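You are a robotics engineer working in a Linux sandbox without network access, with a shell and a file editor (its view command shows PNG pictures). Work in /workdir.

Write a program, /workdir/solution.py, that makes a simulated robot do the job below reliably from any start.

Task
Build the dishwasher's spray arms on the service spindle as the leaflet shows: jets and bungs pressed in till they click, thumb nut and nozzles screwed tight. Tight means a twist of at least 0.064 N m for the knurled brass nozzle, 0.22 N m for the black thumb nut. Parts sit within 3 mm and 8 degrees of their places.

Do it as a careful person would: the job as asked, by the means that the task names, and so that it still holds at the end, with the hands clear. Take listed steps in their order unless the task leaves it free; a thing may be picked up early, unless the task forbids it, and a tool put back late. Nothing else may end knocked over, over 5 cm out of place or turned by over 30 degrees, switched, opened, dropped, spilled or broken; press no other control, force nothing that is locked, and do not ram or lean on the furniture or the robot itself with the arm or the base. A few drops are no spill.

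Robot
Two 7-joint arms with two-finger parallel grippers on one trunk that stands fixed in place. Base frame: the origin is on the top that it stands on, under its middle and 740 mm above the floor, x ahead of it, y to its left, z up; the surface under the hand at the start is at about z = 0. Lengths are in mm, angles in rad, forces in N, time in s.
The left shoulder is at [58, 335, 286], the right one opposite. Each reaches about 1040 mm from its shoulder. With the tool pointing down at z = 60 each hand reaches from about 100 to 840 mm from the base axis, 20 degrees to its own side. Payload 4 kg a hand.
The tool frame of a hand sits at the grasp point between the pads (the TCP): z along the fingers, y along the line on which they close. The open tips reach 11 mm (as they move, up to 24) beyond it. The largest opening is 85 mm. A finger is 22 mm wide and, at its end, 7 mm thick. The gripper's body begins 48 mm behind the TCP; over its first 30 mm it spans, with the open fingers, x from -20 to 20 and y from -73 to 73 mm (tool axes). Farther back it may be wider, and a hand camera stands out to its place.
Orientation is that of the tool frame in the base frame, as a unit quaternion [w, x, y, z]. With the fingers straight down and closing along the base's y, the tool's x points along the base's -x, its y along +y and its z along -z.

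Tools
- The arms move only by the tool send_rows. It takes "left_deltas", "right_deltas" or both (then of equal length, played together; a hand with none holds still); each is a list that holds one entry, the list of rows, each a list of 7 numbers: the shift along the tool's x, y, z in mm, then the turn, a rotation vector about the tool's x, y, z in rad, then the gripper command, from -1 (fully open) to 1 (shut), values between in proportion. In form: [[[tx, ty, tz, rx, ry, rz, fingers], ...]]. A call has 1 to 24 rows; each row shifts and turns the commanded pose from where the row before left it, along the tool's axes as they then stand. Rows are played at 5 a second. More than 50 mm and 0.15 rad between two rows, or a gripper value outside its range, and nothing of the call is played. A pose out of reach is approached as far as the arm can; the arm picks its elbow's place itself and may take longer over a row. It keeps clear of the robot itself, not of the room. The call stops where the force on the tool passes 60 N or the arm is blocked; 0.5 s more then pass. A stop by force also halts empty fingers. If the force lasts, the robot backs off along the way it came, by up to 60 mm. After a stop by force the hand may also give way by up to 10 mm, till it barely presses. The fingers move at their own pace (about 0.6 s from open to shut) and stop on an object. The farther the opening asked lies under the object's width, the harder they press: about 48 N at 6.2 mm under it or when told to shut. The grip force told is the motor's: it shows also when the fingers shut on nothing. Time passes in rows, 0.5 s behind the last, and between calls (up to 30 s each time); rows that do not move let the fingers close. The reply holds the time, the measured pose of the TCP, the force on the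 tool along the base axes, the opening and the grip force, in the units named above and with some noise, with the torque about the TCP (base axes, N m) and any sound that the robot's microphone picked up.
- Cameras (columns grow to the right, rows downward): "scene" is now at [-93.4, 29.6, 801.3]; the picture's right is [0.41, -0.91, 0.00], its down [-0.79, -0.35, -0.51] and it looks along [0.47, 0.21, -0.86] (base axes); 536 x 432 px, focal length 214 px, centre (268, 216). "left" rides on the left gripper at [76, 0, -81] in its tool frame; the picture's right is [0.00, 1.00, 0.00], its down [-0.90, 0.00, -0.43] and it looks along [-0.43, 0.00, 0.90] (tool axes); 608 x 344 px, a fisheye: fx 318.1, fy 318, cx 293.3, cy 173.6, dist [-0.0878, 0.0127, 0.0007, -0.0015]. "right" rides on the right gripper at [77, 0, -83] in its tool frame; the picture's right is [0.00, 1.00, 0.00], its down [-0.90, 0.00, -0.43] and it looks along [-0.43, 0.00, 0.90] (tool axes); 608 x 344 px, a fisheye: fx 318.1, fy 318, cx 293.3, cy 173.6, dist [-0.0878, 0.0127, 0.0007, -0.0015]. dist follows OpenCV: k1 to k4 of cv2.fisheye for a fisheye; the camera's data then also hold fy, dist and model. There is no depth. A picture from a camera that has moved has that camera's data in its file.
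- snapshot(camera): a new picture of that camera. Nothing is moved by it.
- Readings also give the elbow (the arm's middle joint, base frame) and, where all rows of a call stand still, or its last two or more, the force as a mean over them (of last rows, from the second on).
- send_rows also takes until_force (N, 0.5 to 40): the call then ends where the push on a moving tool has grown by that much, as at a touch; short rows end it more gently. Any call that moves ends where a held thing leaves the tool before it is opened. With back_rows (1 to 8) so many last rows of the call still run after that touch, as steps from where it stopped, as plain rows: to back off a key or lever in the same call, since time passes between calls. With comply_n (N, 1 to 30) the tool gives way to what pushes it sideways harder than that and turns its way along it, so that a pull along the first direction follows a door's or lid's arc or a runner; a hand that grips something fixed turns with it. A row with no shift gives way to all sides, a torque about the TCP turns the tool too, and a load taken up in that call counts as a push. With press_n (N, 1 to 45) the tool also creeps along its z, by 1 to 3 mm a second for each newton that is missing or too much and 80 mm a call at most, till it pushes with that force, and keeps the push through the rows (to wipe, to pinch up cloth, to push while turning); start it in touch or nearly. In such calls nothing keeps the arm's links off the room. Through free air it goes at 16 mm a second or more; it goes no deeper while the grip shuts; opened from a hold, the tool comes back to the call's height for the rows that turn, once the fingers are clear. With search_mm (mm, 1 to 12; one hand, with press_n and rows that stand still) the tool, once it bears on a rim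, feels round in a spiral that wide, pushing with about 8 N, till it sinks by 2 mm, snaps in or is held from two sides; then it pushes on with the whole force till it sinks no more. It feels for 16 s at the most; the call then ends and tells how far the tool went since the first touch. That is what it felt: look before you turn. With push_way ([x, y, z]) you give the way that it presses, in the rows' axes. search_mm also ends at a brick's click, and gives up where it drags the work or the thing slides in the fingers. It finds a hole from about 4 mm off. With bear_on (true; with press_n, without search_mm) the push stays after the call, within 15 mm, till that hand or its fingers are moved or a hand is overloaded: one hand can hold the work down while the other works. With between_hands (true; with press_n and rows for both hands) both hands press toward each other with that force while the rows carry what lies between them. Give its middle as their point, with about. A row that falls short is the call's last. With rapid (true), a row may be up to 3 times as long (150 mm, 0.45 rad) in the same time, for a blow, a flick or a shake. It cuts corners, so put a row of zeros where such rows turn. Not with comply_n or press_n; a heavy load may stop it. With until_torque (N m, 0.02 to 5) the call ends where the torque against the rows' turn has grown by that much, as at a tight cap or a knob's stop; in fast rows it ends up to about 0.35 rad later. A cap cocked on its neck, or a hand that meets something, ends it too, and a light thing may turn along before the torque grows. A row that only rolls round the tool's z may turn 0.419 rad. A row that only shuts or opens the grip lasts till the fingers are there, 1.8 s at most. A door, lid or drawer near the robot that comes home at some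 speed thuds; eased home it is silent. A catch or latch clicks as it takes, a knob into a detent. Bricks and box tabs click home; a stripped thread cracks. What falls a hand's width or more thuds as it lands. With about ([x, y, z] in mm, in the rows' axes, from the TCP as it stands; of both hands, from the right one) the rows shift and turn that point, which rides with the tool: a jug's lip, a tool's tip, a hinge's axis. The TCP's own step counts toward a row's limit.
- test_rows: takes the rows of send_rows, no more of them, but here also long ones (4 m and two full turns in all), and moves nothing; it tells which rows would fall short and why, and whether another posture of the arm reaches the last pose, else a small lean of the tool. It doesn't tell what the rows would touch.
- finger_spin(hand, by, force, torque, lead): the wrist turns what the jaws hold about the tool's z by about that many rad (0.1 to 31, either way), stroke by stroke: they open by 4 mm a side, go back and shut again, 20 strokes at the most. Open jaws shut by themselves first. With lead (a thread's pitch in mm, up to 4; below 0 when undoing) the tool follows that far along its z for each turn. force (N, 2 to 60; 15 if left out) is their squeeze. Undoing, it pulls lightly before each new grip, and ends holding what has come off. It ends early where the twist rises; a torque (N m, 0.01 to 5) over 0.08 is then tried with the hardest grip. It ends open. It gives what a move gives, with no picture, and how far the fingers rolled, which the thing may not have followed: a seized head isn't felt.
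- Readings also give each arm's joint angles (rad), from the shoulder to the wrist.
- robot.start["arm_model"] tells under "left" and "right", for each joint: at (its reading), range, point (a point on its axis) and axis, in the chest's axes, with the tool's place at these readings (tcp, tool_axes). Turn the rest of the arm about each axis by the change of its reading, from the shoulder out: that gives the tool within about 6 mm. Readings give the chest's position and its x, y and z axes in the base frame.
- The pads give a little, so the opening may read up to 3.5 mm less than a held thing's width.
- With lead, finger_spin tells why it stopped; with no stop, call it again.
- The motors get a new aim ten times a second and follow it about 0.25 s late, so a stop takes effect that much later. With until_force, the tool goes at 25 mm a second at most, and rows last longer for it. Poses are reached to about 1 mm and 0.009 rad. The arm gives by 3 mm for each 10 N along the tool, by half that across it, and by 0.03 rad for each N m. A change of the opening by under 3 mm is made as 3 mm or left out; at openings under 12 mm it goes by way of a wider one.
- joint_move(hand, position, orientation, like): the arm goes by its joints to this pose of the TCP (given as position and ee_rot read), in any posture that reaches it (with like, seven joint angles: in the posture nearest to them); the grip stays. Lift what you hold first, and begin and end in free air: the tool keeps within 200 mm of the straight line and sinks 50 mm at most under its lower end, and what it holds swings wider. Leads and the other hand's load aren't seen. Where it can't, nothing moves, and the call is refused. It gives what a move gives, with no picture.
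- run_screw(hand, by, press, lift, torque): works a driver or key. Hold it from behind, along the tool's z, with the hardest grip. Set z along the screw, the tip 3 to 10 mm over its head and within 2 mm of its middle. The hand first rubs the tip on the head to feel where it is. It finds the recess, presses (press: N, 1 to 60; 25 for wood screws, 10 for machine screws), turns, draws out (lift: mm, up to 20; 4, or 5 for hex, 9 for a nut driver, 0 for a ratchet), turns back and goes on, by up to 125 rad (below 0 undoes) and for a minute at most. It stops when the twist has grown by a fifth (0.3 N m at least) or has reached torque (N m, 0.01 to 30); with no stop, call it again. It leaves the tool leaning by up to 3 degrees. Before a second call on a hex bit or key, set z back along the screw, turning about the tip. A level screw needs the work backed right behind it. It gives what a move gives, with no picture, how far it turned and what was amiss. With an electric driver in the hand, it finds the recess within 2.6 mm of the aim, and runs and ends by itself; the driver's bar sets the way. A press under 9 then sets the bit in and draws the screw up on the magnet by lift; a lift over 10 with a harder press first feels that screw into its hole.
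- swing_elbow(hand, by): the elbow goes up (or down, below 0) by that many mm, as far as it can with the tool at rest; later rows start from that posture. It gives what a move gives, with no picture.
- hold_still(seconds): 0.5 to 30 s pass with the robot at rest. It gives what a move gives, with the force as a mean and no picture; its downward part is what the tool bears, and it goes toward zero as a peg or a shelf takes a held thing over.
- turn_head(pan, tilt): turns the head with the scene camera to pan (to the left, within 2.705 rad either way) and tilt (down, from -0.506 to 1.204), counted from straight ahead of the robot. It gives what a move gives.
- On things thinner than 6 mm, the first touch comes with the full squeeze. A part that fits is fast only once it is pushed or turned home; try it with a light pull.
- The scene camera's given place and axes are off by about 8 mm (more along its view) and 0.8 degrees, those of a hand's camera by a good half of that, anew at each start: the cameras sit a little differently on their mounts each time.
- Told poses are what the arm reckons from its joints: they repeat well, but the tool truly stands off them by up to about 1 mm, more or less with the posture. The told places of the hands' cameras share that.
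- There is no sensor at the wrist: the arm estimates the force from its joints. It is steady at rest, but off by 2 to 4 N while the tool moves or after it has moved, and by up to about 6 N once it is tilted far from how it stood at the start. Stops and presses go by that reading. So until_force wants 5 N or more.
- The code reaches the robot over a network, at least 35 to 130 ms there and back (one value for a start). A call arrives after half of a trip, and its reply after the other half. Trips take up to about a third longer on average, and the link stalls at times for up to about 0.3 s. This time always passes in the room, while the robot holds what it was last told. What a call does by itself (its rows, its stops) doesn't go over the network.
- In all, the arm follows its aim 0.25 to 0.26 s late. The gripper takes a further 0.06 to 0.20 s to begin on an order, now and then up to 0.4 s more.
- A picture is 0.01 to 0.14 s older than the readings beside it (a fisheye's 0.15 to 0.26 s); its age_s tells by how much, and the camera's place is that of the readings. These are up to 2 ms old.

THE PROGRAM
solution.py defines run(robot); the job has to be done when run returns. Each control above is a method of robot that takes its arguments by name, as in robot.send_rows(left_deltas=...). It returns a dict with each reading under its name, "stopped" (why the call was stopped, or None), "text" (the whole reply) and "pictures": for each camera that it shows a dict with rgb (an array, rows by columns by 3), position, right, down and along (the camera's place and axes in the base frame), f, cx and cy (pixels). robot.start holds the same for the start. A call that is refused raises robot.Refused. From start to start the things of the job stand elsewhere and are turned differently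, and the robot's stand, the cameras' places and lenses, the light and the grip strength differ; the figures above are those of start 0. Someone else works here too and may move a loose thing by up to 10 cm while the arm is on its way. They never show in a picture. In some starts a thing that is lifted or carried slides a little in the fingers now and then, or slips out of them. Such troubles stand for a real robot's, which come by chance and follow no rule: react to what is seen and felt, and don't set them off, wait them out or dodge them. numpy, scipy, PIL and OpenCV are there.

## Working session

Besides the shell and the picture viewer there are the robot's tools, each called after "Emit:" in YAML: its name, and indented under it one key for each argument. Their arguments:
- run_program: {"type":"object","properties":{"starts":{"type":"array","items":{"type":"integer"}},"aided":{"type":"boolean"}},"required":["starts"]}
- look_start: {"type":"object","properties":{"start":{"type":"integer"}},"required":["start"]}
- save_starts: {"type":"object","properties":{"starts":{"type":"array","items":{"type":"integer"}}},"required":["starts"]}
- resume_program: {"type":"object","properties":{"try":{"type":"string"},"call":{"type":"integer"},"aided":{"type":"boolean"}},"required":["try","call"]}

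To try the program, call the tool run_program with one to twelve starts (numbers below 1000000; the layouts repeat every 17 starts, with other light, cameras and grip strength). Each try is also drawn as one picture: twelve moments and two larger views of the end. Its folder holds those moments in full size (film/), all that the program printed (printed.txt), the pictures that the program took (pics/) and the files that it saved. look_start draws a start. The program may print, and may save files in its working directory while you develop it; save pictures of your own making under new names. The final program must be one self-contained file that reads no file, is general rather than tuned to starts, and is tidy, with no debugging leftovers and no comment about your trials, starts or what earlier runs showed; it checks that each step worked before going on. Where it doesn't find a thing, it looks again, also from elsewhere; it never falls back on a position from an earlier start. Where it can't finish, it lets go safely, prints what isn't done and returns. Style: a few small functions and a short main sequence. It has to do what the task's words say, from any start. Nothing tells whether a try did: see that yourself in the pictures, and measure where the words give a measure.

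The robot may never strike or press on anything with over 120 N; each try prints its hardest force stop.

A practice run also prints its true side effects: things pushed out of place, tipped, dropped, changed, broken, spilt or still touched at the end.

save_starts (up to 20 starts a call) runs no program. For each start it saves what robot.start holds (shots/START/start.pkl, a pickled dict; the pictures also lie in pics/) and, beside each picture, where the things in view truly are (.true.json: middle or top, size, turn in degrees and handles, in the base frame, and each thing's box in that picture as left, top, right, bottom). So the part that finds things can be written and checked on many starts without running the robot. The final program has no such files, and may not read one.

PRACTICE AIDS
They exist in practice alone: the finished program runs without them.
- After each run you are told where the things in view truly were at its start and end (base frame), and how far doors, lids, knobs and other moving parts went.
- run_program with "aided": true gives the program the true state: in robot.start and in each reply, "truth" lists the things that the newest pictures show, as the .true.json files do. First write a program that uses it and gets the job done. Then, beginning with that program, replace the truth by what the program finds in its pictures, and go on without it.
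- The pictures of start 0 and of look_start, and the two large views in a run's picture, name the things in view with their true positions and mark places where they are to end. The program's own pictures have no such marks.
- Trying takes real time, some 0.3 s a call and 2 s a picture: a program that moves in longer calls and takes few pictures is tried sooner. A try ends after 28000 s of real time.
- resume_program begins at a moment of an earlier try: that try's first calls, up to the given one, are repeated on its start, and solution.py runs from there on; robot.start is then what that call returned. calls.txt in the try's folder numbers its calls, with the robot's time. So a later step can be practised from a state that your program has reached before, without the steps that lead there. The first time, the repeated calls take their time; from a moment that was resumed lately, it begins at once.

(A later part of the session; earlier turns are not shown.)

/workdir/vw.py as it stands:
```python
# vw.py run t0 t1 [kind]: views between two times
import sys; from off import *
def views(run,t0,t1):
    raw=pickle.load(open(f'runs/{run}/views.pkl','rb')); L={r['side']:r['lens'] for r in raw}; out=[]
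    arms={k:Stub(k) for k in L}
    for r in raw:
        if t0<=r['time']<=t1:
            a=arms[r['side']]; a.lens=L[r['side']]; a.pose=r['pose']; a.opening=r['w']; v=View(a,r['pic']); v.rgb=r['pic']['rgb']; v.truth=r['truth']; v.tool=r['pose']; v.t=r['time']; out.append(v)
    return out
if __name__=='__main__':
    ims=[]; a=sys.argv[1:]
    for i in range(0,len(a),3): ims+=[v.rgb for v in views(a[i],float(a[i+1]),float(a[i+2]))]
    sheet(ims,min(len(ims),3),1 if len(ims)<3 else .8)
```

Emit:
run_program:
  starts: [66,46,47,48,50,51,55,57]

```text
start 66: the program ran to its end; ended at 1669 s after 636 calls; force stops 0; side effects: none; picture: runs/033_start66/film.png
truly, at the start (base frame, mm): bearing ring middle [244.0, 167.0, 5.0], turned 44.0 degrees; grey wash arm middle [255.0, 370.0, 11.0], turned -90.0 degrees; spacer sleeve middle [199.0, 242.0, 15.0], turned 70.0 degrees; steel rinse arm middle [479.0, -21.0, 7.0], turned 25.0 degrees; blue jet middle [183.0, 468.0, 8.0], turned -60.0 degrees; blue jet middle [437.0, 458.0, 16.0], turned 65.0 degrees; blue jet middle [452.0, 571.0, 8.0], turned 43.0 degrees; blue jet middle [148.0, 512.0, 8.0], turned 78.0 degrees; blue jet middle [540.0, 649.0, 8.0], turned -179.0 degrees; blue jet middle [334.0, 482.0, 10.0], turned -153.0 degrees; red bung middle [523.0, 398.0, 11.0], turned -29.0 degrees; red bung middle [171.0, 380.0, 11.0], turned 82.0 degrees; knurled brass nozzle middle [159.0, 288.0, 10.0], turned 38.0 degrees; knurled brass nozzle middle [506.0, 290.0, 10.0], turned -129.0 degrees; black thumb nut middle [372.0, 114.0, 9.0], turned 178.0 degrees; short divider middle [335.0, -118.0, 36.0], turned 0.0 degrees
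truly, at the end (base frame, mm): grey wash arm middle [390.0, 370.0, 48.0], turned -90.0 degrees; steel rinse arm middle [390.0, 370.0, 96.0], turned 0.0 degrees; blue jet middle [389.0, 290.0, 63.0], turned -69.0 degrees; blue jet middle [389.0, 257.0, 63.0], turned -101.0 degrees; blue jet middle [390.0, 325.0, 63.0], turned -59.0 degrees; red bung middle [389.0, 224.0, 61.0], turned 72.0 degrees; knurled brass nozzle middle [473.0, 370.0, 109.0], turned -42.0 degrees; knurled brass nozzle middle [307.0, 369.0, 109.0], turned 73.0 degrees; black thumb nut middle [390.0, 370.0, 112.0], turned -142.0 degrees; orange beaker middle [262.0, -713.0, 40.0], turned 0.0 degrees; orange beaker middle [262.0, -625.0, 40.0], turned 0.0 degrees; orange beaker middle [350.0, -713.0, 40.0], turned 0.0 degrees; orange beaker middle [350.0, -625.0, 40.0], turned 0.0 degrees; orange beaker middle [438.0, -713.0, 40.0], turned 0.0 degrees; orange beaker middle [438.0, -625.0, 40.0], turned 0.0 degrees; small blue beaker rack middle [312.0, -420.0, 57.0], turned -90.0 degrees
489 setback: the jet slipped
685 setback: the bung does not go down
848 setback: the spacer sleeve is no longer there
1161 setback: the nozzle slipped
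1225 setback: the nozzle has shifted
1232 setback: the nozzle lies otherwise
1296 setback: the nozzle does not go down
time 1668, cpu 58

start 46: the program ran to its end; ended at 1398 s after 516 calls; force stops 0; side effects: none; picture: runs/033_start46/film.png
truly, at the start (base frame, mm): bearing ring middle [145.0, 49.0, 5.0], turned -57.0 degrees; grey wash arm middle [282.0, 16.0, 11.0], turned 94.0 degrees; spacer sleeve middle [174.0, -63.0, 15.0], turned -6.0 degrees; steel rinse arm middle [371.0, -222.0, 7.0], turned 152.0 degrees; blue jet middle [205.0, 382.0, 8.0], turned 60.0 degrees; blue jet middle [509.0, 258.0, 8.0], turned -106.0 degrees; blue jet middle [471.0, 193.0, 16.0], turned -64.0 degrees; blue jet middle [176.0, 212.0, 8.0], turned 44.0 degrees; blue jet middle [224.0, 216.0, 8.0], turned -179.0 degrees; blue jet middle [424.0, 257.0, 8.0], turned -73.0 degrees; red bung middle [499.0, 55.0, 11.0], turned 38.0 degrees; red bung middle [339.0, 465.0, 11.0], turned 69.0 degrees; knurled brass nozzle middle [395.0, -3.0, 18.0], turned 107.0 degrees; knurled brass nozzle middle [454.0, 104.0, 18.0], turned 68.0 degrees; black thumb nut middle [119.0, -117.0, 9.0], turned 27.0 degrees; spray arm leaflet middle [645.0, -24.0, 133.0], turned -85.0 degrees
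truly, at the end (base frame, mm): grey wash arm middle [390.0, 70.0, 48.0], turned 90.0 degrees; spacer sleeve middle [390.0, 71.0, 74.0], turned -103.0 degrees; steel rinse arm middle [390.0, 70.0, 96.0], turned 180.0 degrees; blue jet middle [390.0, -43.0, 63.0], turned -84.0 degrees; blue jet middle [390.0, 183.0, 63.0], turned -179.0 degrees; blue jet middle [390.0, -10.0, 63.0], turned -140.0 degrees; blue jet middle [390.0, 25.0, 63.0], turned -130.0 degrees; red bung middle [391.0, 217.0, 62.0], turned 121.0 degrees; red bung middle [390.0, -76.0, 61.0], turned -103.0 degrees; knurled brass nozzle middle [307.0, 70.0, 109.0], turned 50.0 degrees; knurled brass nozzle middle [473.0, 70.0, 109.0], turned -53.0 degrees; black thumb nut middle [390.0, 70.0, 112.0], turned -75.0 degrees; small blue beaker rack middle [312.0, -720.0, 57.0], turned -90.0 degrees; long divider middle [335.0, -522.0, 36.0], turned 0.0 degrees; orange beaker middle [262.0, -925.0, 40.0], turned 0.0 degrees; orange beaker middle [350.0, -925.0, 40.0], turned 0.0 degrees
568 setback: the jet has shifted
605 setback: the jet has shifted
time 1398, cpu 54

start 47: the program ran to its end; ended at 1271 s after 462 calls; force stops 0; side effects: none; picture: runs/033_start47/film.png
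truly, at the start (base frame, mm): bearing ring middle [470.0, -109.0, 5.0], turned -128.0 degrees; grey wash arm middle [176.0, 30.0, 11.0], turned 99.0 degrees; spacer sleeve middle [285.0, -47.0, 15.0], turned 164.0 degrees; steel rinse arm middle [339.0, -260.0, 7.0], turned -97.0 degrees; blue jet middle [325.0, 409.0, 8.0], turned 151.0 degrees; blue jet middle [275.0, 164.0, 8.0], turned 26.0 degrees; blue jet middle [292.0, 81.0, 8.0], turned 16.0 degrees; blue jet middle [491.0, -7.0, 8.0], turned 6.0 degrees; blue jet middle [456.0, 257.0, 8.0], turned -177.0 degrees; blue jet middle [278.0, 236.0, 8.0], turned -143.0 degrees; red bung middle [482.0, 139.0, 11.0], turned -88.0 degrees; red bung middle [251.0, 49.0, 11.0], turned 173.0 degrees; knurled brass nozzle middle [430.0, 67.0, 18.0], turned 63.0 degrees; knurled brass nozzle middle [255.0, -124.0, 10.0], turned -34.0 degrees; black thumb nut middle [467.0, -274.0, 9.0], turned 46.0 degrees; spray arm leaflet middle [651.0, 142.0, 133.0], turned -88.0 degrees
truly, at the end (base frame, mm): grey wash arm middle [390.0, 70.0, 48.0], turned 90.0 degrees; spacer sleeve middle [390.0, 70.0, 74.0], turned 145.0 degrees; steel rinse arm middle [390.0, 70.0, 96.0], turned 180.0 degrees; blue jet middle [390.0, -10.0, 63.0], turned -40.0 degrees; blue jet middle [389.0, -43.0, 63.0], turned 38.0 degrees; blue jet middle [391.0, 183.0, 63.0], turned 61.0 degrees; blue jet middle [390.0, 25.0, 63.0], turned -130.0 degrees; red bung middle [391.0, 216.0, 61.0], turned -53.0 degrees; red bung middle [389.0, -76.0, 61.0], turned 170.0 degrees; knurled brass nozzle middle [307.0, 70.0, 109.0], turned 53.0 degrees; knurled brass nozzle middle [473.0, 69.0, 109.0], turned -118.0 degrees; black thumb nut middle [390.0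, 70.0, 112.0], turned -24.0 degrees; small blue beaker rack middle [312.0, -720.0, 57.0], turned -90.0 degrees; long divider middle [335.0, -522.0, 36.0], turned 0.0 degrees; orange beaker middle [262.0, -925.0, 40.0], turned 0.0 degrees; orange beaker middle [350.0, -925.0, 40.0], turned 0.0 degrees
time 1271, cpu 52

start 48: the program ran to its end; ended at 1399 s after 525 calls; force stops 0; side effects: none; picture: runs/033_start48/film.png
truly, at the start (base frame, mm): bearing ring middle [323.0, 216.0, 5.0], turned 160.0 degrees; grey wash arm middle [256.0, 340.0, 11.0], turned -94.0 degrees; spacer sleeve middle [154.0, 379.0, 15.0], turned 74.0 degrees; steel rinse arm middle [194.0, 144.0, 7.0], turned 3.0 degrees; blue jet middle [288.0, 781.0, 8.0], turned -97.0 degrees; blue jet middle [461.0, 679.0, 8.0], turned 73.0 degrees; blue jet middle [178.0, 430.0, 8.0], turned 113.0 degrees; blue jet middle [279.0, 827.0, 8.0], turned -136.0 degrees; blue jet middle [61.0, 468.0, 8.0], turned -112.0 degrees; blue jet middle [129.0, 684.0, 8.0], turned 168.0 degrees; red bung middle [435.0, 737.0, 11.0], turned 175.0 degrees; red bung middle [459.0, 502.0, 11.0], turned 17.0 degrees; knurled brass nozzle middle [133.0, 216.0, 10.0], turned 114.0 degrees; knurled brass nozzle middle [431.0, 44.0, 10.0], turned -178.0 degrees; black thumb nut middle [462.0, 284.0, 9.0], turned -75.0 degrees; short divider middle [285.0, -68.0, 36.0], turned 0.0 degrees
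truly, at the end (base frame, mm): 
120 setback: the bearing ring slipped
184 setback: the bearing ring is no longer there
223 setback: the bearing ring is no longer there
284 setback: the fingers missed the bearing ring
368 setback: the bearing ring is no longer there
477 setback: the bearing ring is no longer there
668 setback: the bearing ring is no longer there
875 setback: a bearing ring is not to be found
924 setback: the bearing ring is no longer there
1151 setback: a bearing ring is not to be found
1179 setback: the bearing ring is no longer there
1393 setback: a bearing ring is not to be found
Stopped, as a bearing ring is not to be found. Not done: bearing ring, wash arm, jet, jet, jet, jet, jet, jet, bung, bung, spacer sleeve, rinse arm, thumb nut, nozzle, nozzle
time 1399, cpu 91

start 50: the program ran to its end; ended at 1897 s after 778 calls; force stops 0; side effects: none; picture: runs/033_start50/film.png
truly, at the start (base frame, mm): bearing ring middle [558.0, -79.0, 5.0], turned -143.0 degrees; grey wash arm middle [268.0, 130.0, 11.0], turned -87.0 degrees; spacer sleeve middle [201.0, -127.0, 15.0], turned -120.0 degrees; steel rinse arm middle [357.0, -162.0, 7.0], turned -76.0 degrees; blue jet middle [267.0, 332.0, 8.0], turned -107.0 degrees; blue jet middle [274.0, -64.0, 8.0], turned -74.0 degrees; blue jet middle [126.0, 166.0, 8.0], turned -43.0 degrees; blue jet middle [474.0, 402.0, 8.0], turned -38.0 degrees; blue jet middle [157.0, 374.0, 8.0], turned 174.0 degrees; blue jet middle [403.0, 258.0, 16.0], turned -47.0 degrees; red bung middle [218.0, 464.0, 11.0], turned -147.0 degrees; red bung middle [321.0, 491.0, 11.0], turned 39.0 degrees; knurled brass nozzle middle [387.0, 67.0, 18.0], turned 149.0 degrees; knurled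 brass nozzle middle [361.0, 18.0, 18.0], turned 130.0 degrees; black thumb nut middle [504.0, 28.0, 9.0], turned 127.0 degrees; spray arm leaflet middle [658.0, 181.0, 133.0], turned -92.0 degrees
truly, at the end (base frame, mm): bearing ring middle [390.0, 171.0, 33.0], turned 27.0 degrees; grey wash arm middle [235.0, 131.0, 21.0], turned -83.0 degrees; spacer sleeve middle [201.0, -127.0, 15.0], turned -120.0 degrees; steel rinse arm middle [357.0, -162.0, 7.0], turned -76.0 degrees; blue jet middle [274.0, -64.0, 8.0], turned -74.0 degrees; blue jet middle [126.0, 166.0, 8.0], turned -43.0 degrees; blue jet middle [157.0, 374.0, 8.0], turned 174.0 degrees; blue jet middle [181.0, 86.0, 8.0], turned 90.0 degrees; red bung middle [218.0, 464.0, 11.0], turned -147.0 degrees; red bung middle [321.0, 491.0, 11.0], turned 39.0 degrees; knurled brass nozzle middle [447.0, -153.0, 10.0], turned 120.0 degrees; black thumb nut middle [504.0, 28.0, 9.0], turned 127.0 degrees; orange beaker middle [262.0, -825.0, 40.0], turned 0.0 degrees; small blue beaker rack middle [312.0, -620.0, 57.0], turned -90.0 degrees; orange beaker middle [350.0, -825.0, 40.0], turned 0.0 degrees; orange beaker middle [262.0, -913.0, 40.0], turned 0.0 degrees
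248 setback: the wash arm slipped
287 setback: the wash arm is no longer there
520 setback: a wash arm is not to be found
750 setback: a wash arm is not to be found
972 setback: a wash arm is not to be found
1201 setback: a wash arm is not to be found
1408 setback: a wash arm is not to be found
1435 setback: the wash arm is no longer there
1592 setback: the wash arm is no longer there
1612 setback: the wash arm is no longer there
1772 setback: no hand gets at the wash arm
1888 setback: the wash arm is no longer there
Stopped, as the wash arm is no longer there. Not done: wash arm, jet, jet, jet, jet, jet, jet, bung, bung, spacer sleeve, rinse arm, thumb nut, nozzle, nozzle
time 1897, cpu 145

start 51: the program ran to its end; ended at 1747 s after 654 calls; force stops 0; side effects: none; picture: runs/033_start51/film.png
truly, at the start (base frame, mm): bearing ring middle [505.0, -30.0, 5.0], turned 156.0 degrees; grey wash arm middle [245.0, 311.0, 11.0], turned -92.0 degrees; spacer sleeve middle [319.0, 129.0, 15.0], turned 95.0 degrees; steel rinse arm middle [293.0, 27.0, 7.0], turned -21.0 degrees; blue jet middle [306.0, 262.0, 8.0], turned 116.0 degrees; blue jet middle [325.0, 358.0, 8.0], turned 77.0 degrees; blue jet middle [249.0, 657.0, 8.0], turned -9.0 degrees; blue jet middle [515.0, 487.0, 8.0], turned -127.0 degrees; blue jet middle [445.0, 602.0, 8.0], turned 141.0 degrees; blue jet middle [444.0, 381.0, 16.0], turned -174.0 degrees; red bung middle [473.0, 541.0, 11.0], turned -35.0 degrees; red bung middle [156.0, 381.0, 11.0], turned 125.0 degrees; knurled brass nozzle middle [304.0, 189.0, 10.0], turned 9.0 degrees; knurled brass nozzle middle [406.0, 280.0, 18.0], turned -176.0 degrees; black thumb nut middle [182.0, 153.0, 9.0], turned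 -86.0 degrees; short divider middle [335.0, -168.0, 36.0], turned 0.0 degrees
truly, at the end (base frame, mm): grey wash arm middle [390.0, 320.0, 48.0], turned -90.0 degrees; steel rinse arm middle [390.0, 320.0, 96.0], turned 1.0 degrees; blue jet middle [390.0, 275.0, 63.0], turned -60.0 degrees; blue jet middle [390.0, 400.0, 63.0], turned 79.0 degrees; blue jet middle [391.0, 433.0, 63.0], turned 114.0 degrees; blue jet middle [390.0, 365.0, 63.0], turned 43.0 degrees; red bung middle [391.0, 466.0, 61.0], turned -42.0 degrees; red bung middle [389.0, 174.0, 61.0], turned 104.0 degrees; knurled brass nozzle middle [473.0, 320.0, 109.0], turned 82.0 degrees; knurled brass nozzle middle [307.0, 319.0, 109.0], turned -132.0 degrees; black thumb nut middle [390.0, 320.0, 112.0], turned 39.0 degrees; orange beaker middle [262.0, -675.0, 40.0], turned 0.0 degrees; orange beaker middle [262.0, -763.0, 40.0], turned 0.0 degrees; orange beaker middle [350.0, -675.0, 40.0], turned 0.0 degrees; orange beaker middle [350.0, -763.0, 40.0], turned 0.0 degrees; orange beaker middle [438.0, -675.0, 40.0], turned 0.0 degrees
463 setback: the jet has slid in the fingers
520 setback: the jet has slid in the fingers
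858 setback: the bung does not go down
947 setback: the bung does not go down
1516 setback: the nozzle has shifted
1523 setback: the nozzle lies otherwise
1573 setback: the nozzle does not go down
time 1747, cpu 56

start 55: the program ran to its end; ended at 1401 s after 518 calls; force stops 0; side effects: none; picture: runs/033_start55/film.png
truly, at the start (base frame, mm): bearing ring middle [135.0, 34.0, 5.0], turned 47.0 degrees; grey wash arm middle [150.0, 137.0, 11.0], turned 7.0 degrees; spacer sleeve middle [482.0, -356.0, 15.0], turned 115.0 degrees; steel rinse arm middle [221.0, -163.0, 7.0], turned -83.0 degrees; blue jet middle [362.0, 226.0, 16.0], turned 127.0 degrees; blue jet middle [371.0, 119.0, 16.0], turned 81.0 degrees; blue jet middle [308.0, 440.0, 8.0], turned -71.0 degrees; blue jet middle [239.0, 218.0, 8.0], turned -103.0 degrees; blue jet middle [164.0, 251.0, 8.0], turned -78.0 degrees; blue jet middle [264.0, 59.0, 8.0], turned 76.0 degrees; red bung middle [355.0, 382.0, 11.0], turned 147.0 degrees; red bung middle [225.0, 375.0, 10.0], turned -105.0 degrees; knurled brass nozzle middle [518.0, 158.0, 10.0], turned 178.0 degrees; knurled brass nozzle middle [313.0, -34.0, 10.0], turned -137.0 degrees; black thumb nut middle [156.0, -91.0, 9.0], turned 170.0 degrees; spray arm leaflet middle [653.0, 56.0, 133.0], turned -91.0 degrees
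truly, at the end (base frame, mm): grey wash arm middle [390.0, 70.0, 48.0], turned -90.0 degrees; spacer sleeve middle [390.0, 71.0, 74.0], turned 132.0 degrees; steel rinse arm middle [390.0, 70.0, 96.0], turned 180.0 degrees; blue jet middle [390.0, -10.0, 63.0], turned -41.0 degrees; blue jet middle [390.0, 25.0, 63.0], turned -109.0 degrees; blue jet middle [391.0, -43.0, 63.0], turned -95.0 degrees; red bung middle [391.0, -76.0, 61.0], turned -50.0 degrees; knurled brass nozzle middle [473.0, 69.0, 109.0], turned 69.0 degrees; knurled brass nozzle middle [307.0, 70.0, 109.0], turned -151.0 degrees; black thumb nut middle [390.0, 70.0, 112.0], turned -134.0 degrees; small blue beaker rack middle [312.0, -720.0, 57.0], turned -90.0 degrees; long divider middle [335.0, -522.0, 36.0], turned 0.0 degrees; orange beaker middle [262.0, -925.0, 40.0], turned 0.0 degrees; orange beaker middle [350.0, -925.0, 40.0], turned 0.0 degrees; short divider middle [335.0, -470.0, 36.0], turned 0.0 degrees; hold-down grid middle [475.0, -720.0, 14.0], turned -90.0 degrees
519 setback: the jet has shifted
743 setback: the spacer sleeve is no longer there
time 1400, cpu 55

start 57: the program ran to its end; ended at 1639 s after 591 calls; force stops 0; side effects: none; picture: runs/033_start57/film.png
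truly, at the start (base frame, mm): bearing ring middle [198.0, 680.0, 5.0], turned -49.0 degrees; grey wash arm middle [102.0, 517.0, 11.0], turned 159.0 degrees; spacer sleeve middle [473.0, 692.0, 15.0], turned -57.0 degrees; steel rinse arm middle [300.0, 311.0, 7.0], turned -92.0 degrees; blue jet middle [145.0, 900.0, 8.0], turned -29.0 degrees; blue jet middle [413.0, 685.0, 16.0], turned -60.0 degrees; blue jet middle [366.0, 554.0, 16.0], turned 152.0 degrees; blue jet middle [313.0, 573.0, 16.0], turned 49.0 degrees; blue jet middle [431.0, 863.0, 8.0], turned -128.0 degrees; blue jet middle [258.0, 651.0, 8.0], turned 65.0 degrees; red bung middle [166.0, 854.0, 11.0], turned 66.0 degrees; red bung middle [169.0, 774.0, 11.0], turned -9.0 degrees; knurled brass nozzle middle [381.0, 621.0, 18.0], turned 2.0 degrees; knurled brass nozzle middle [372.0, 714.0, 18.0], turned 94.0 degrees; black thumb nut middle [472.0, 333.0, 9.0], turned 10.0 degrees; short divider middle [285.0, 80.0, 36.0], turned 0.0 degrees
truly, at the end (base frame, mm): grey wash arm middle [340.0, 620.0, 48.0], turned 90.0 degrees; spacer sleeve middle [340.0, 620.0, 74.0], turned -60.0 degrees; steel rinse arm middle [340.0, 620.0, 96.0], turned 0.0 degrees; blue jet middle [340.0, 540.0, 63.0], turned -50.0 degrees; blue jet middle [340.0, 665.0, 63.0], turned 152.0 degrees; blue jet middle [340.0, 575.0, 63.0], turned -71.0 degrees; blue jet middle [340.0, 700.0, 63.0], turned 52.0 degrees; blue jet middle [340.0, 507.0, 63.0], turned -60.0 degrees; blue jet middle [340.0, 733.0, 63.0], turned 151.0 degrees; red bung middle [340.0, 474.0, 61.0], turned 113.0 degrees; red bung middle [340.0, 766.0, 61.0], turned 8.0 degrees; knurled brass nozzle middle [257.0, 620.0, 109.0], turned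 140.0 degrees; knurled brass nozzle middle [423.0, 620.0, 109.0], turned 126.0 degrees; black thumb nut middle [340.0, 620.0, 112.0], turned 108.0 degrees; orange beaker middle [212.0, -463.0, 40.0], turned 0.0 degrees; orange beaker middle [300.0, -463.0, 40.0], turned 0.0 degrees
337 setback: the wash arm does not go down
432 setback: the wash arm does not go down
514 setback: the jet has shifted
521 setback: the jet is no longer there
time 1639, cpu 41
```

```bash
cd /workdir; for f in runs/033_start*/log.txt; do grep -n "slipped" $f | while read l; do n=${l%%:*}; echo "== $f"; sed -n "$((n-2)),$((n+1))p" $f | sed -e 's/  */ /g' | cut -c1-150; tail -n +$n $f | grep -m1 "seek ->" | cut -c1-120; done; done; echo; grep -h "seek ->\|SETBACK" runs/033_start48/log.txt | cut -c1-100 | head -14;  grep -h "seek ->" runs/033_start50/log.txt | cut -c1-100; python3 vw.py 033_start48 120 140 033_start50 248 290
```

```text
== runs/033_start48/log.txt
 117.2 insert ('bearing ring', 0, 0, array([337.4, 413.5, 54.9]))
 120.3 #47 joint r [349.4 354.8 162.8] F [ 2. 2.7 -0.4] w 30.5 g0 heard: thud | stopped (right hand): the held thing left the tool; the commanded pose
 120.3 !! SETBACK the bearing ring slipped
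 121.4 #48 send_ r [350.3 354.2 175. ] F [ 1.9 1.8 -0.8] w 30.5 g0 
  168.3 seek -> bearing ring [559.4 285.6  17. ] tilt 90 hd 165.4  (1.1s)
== runs/033_start50/log.txt
 246.4 #111 send_ r [266.5 171.3 38.2] F [ 0.3 0.7 -1.6] w 39.3 g44 
 247.9 #112 send_ r [266.1 171.5 125.5] F [ 1.5 -1.9 -0.6] w 0.0 g32 stopped in row 4 (right hand): the held thing left the tool; the commanded pose i
 247.9 !! SETBACK the wash arm slipped
 249.1 #113 send_ r [266.2 171.6 137.3] F [ 2.4 -2.3 -0.1] w 0.0 g32 
  278.5 seek -> wash arm [343.5 162.3  19. ] tilt 0 hd -88.8  (2.5s)
== runs/033_start66/log.txt
 487.3 #233 joint l [217.5 721.9 262.2] F [0.1 0.4 0.1] w 16.1 g20 
 489.3 #234 joint l [279.8 605.5 155.8] F [2.4 1.2 0.5] w 13.3 g0 stopped (left hand): the held thing left the tool; the commanded pose is now the mea
 489.3 !! SETBACK the jet slipped
 490.3 #235 send_ l [280.2 605.6 168.2] F [ 1.6 0. -1.7] w 13.3 g0 
  507.0 seek -> jet [223.6 731.1   8. ] tilt 90 hd 173.4  (0.3s)
== runs/033_start66/log.txt
 1160.2 #487 send_ l [496.5 278.5 39.6] F [ 1.7 1. -1.4] w 19.2 g16 
 1161.4 #488 send_ l [496.7 279. 119.2] F [1.3 0.9 0.2] w 15.2 g0 stopped in row 4 (left hand): the held thing left the tool; the commanded pose is no
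 1161.4 !! SETBACK the nozzle slipped
 1162.6 #489 send_ l [496.4 279. 131.4] F [ 1.1 0.7 -2.6] w 15.2 g0 
 1179.3 seek -> nozzle [543.6 182.3   9.4] tilt 90 hd -132.7  (0.4s)

  120.3 !! SETBACK the bearing ring slipped
  168.3 seek -> bearing ring [559.4 285.6  17. ] tilt 90 hd 165.4  (1.1s)
  183.6 !! SETBACK the bearing ring is no longer there
  206.6 seek -> bearing ring [509.9 402.5  17. ] tilt 90 hd 178.1  (0.4s)
  222.8 !! SETBACK the bearing ring is no longer there
  252.8 seek -> bearing ring [509.4 401.2  15.4] tilt 100 hd 176.1  (0.6s)
  283.5 !! SETBACK the fingers missed the bearing ring
  351.6 seek -> bearing ring [522.1 313.3  17. ] tilt 90 hd -178.9  (1.0s)
  367.6 !! SETBACK the bearing ring is no longer there
  456.7 seek -> bearing ring [529.7 298.7  17.5] tilt 105 hd -118.8  (1.4s)
  477.2 !! SETBACK the bearing ring is no longer there
  655.0 seek -> bearing ring [306.6 576.3  16.7] tilt 100 hd -90.4  (3.3s)
  667.9 !! SETBACK the bearing ring is no longer there
  874.6 !! SETBACK a bearing ring is not to be found
  278.5 seek -> wash arm [343.5 162.3  19. ] tilt 0 hd -88.8  (2.5s)
 1422.2 seek -> wash arm [221.6 133.8  11. ] tilt 0 hd -83.8  (1.5s)
 1576.6 seek -> wash arm [212.5 129.9  11. ] tilt 0 hd -83.8  (11.9s)
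 1606.2 seek -> wash arm [352.8 224.2  19. ] tilt 0 hd -92.4  (1.3s)
 1772.3 seek -> wash arm [341.5 205.2  11. ] tilt 0 hd -87.9  (12.9s)
 1882.7 seek -> wash arm [380.3 135.3  19. ] tilt 0 hd -87.8  (7.2s)
```

View /workdir/tmp/m.png

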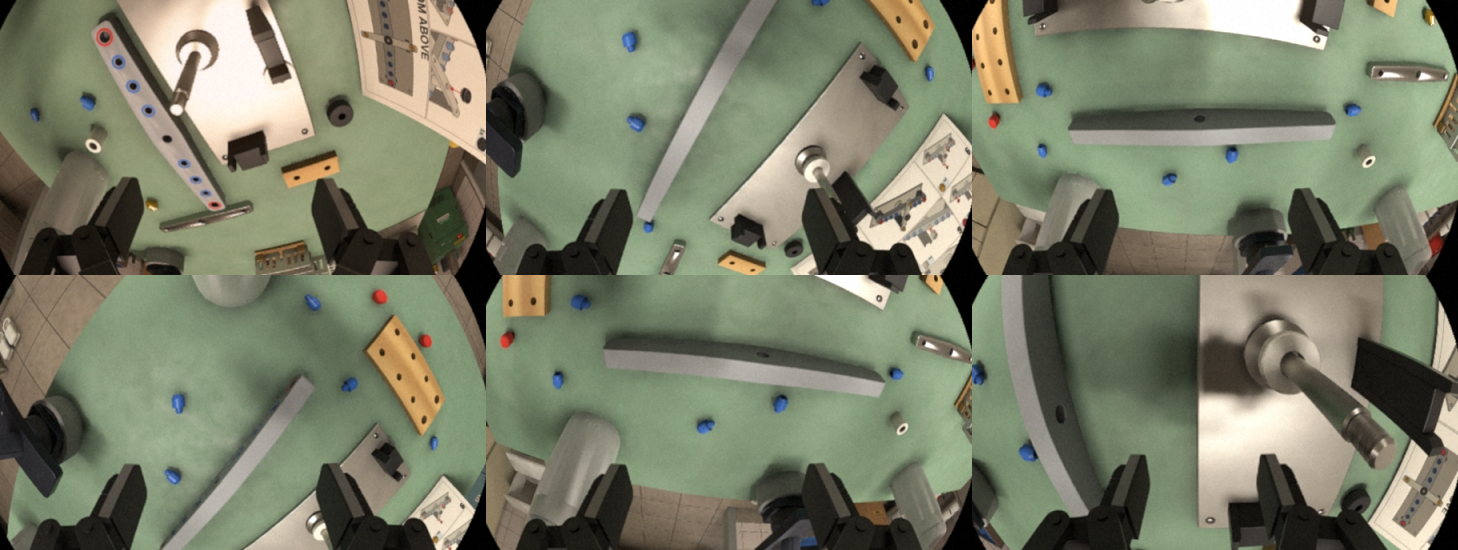

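```bash
cd /workdir; wc -l src/*.py; ls runs | tail -20
```

```text
  117 src/a_geom.py
  221 src/b_arm.py
  115 src/b_kinds.py
   98 src/c_scene.py
  171 src/d_vision.py
  127 src/e_find.py
  196 src/f_plan.py
  162 src/g_look.py
  300 src/h_steps.py
 1507 total
026_start44
026_start45
026_start49
027_start36
027_start39
027_start42
027_start45
028_start39
029_start39
030_start36
031_start39
032_start39
033_start46
033_start47
033_start48
033_start50
033_start51
033_start55
033_start57
033_start66
```

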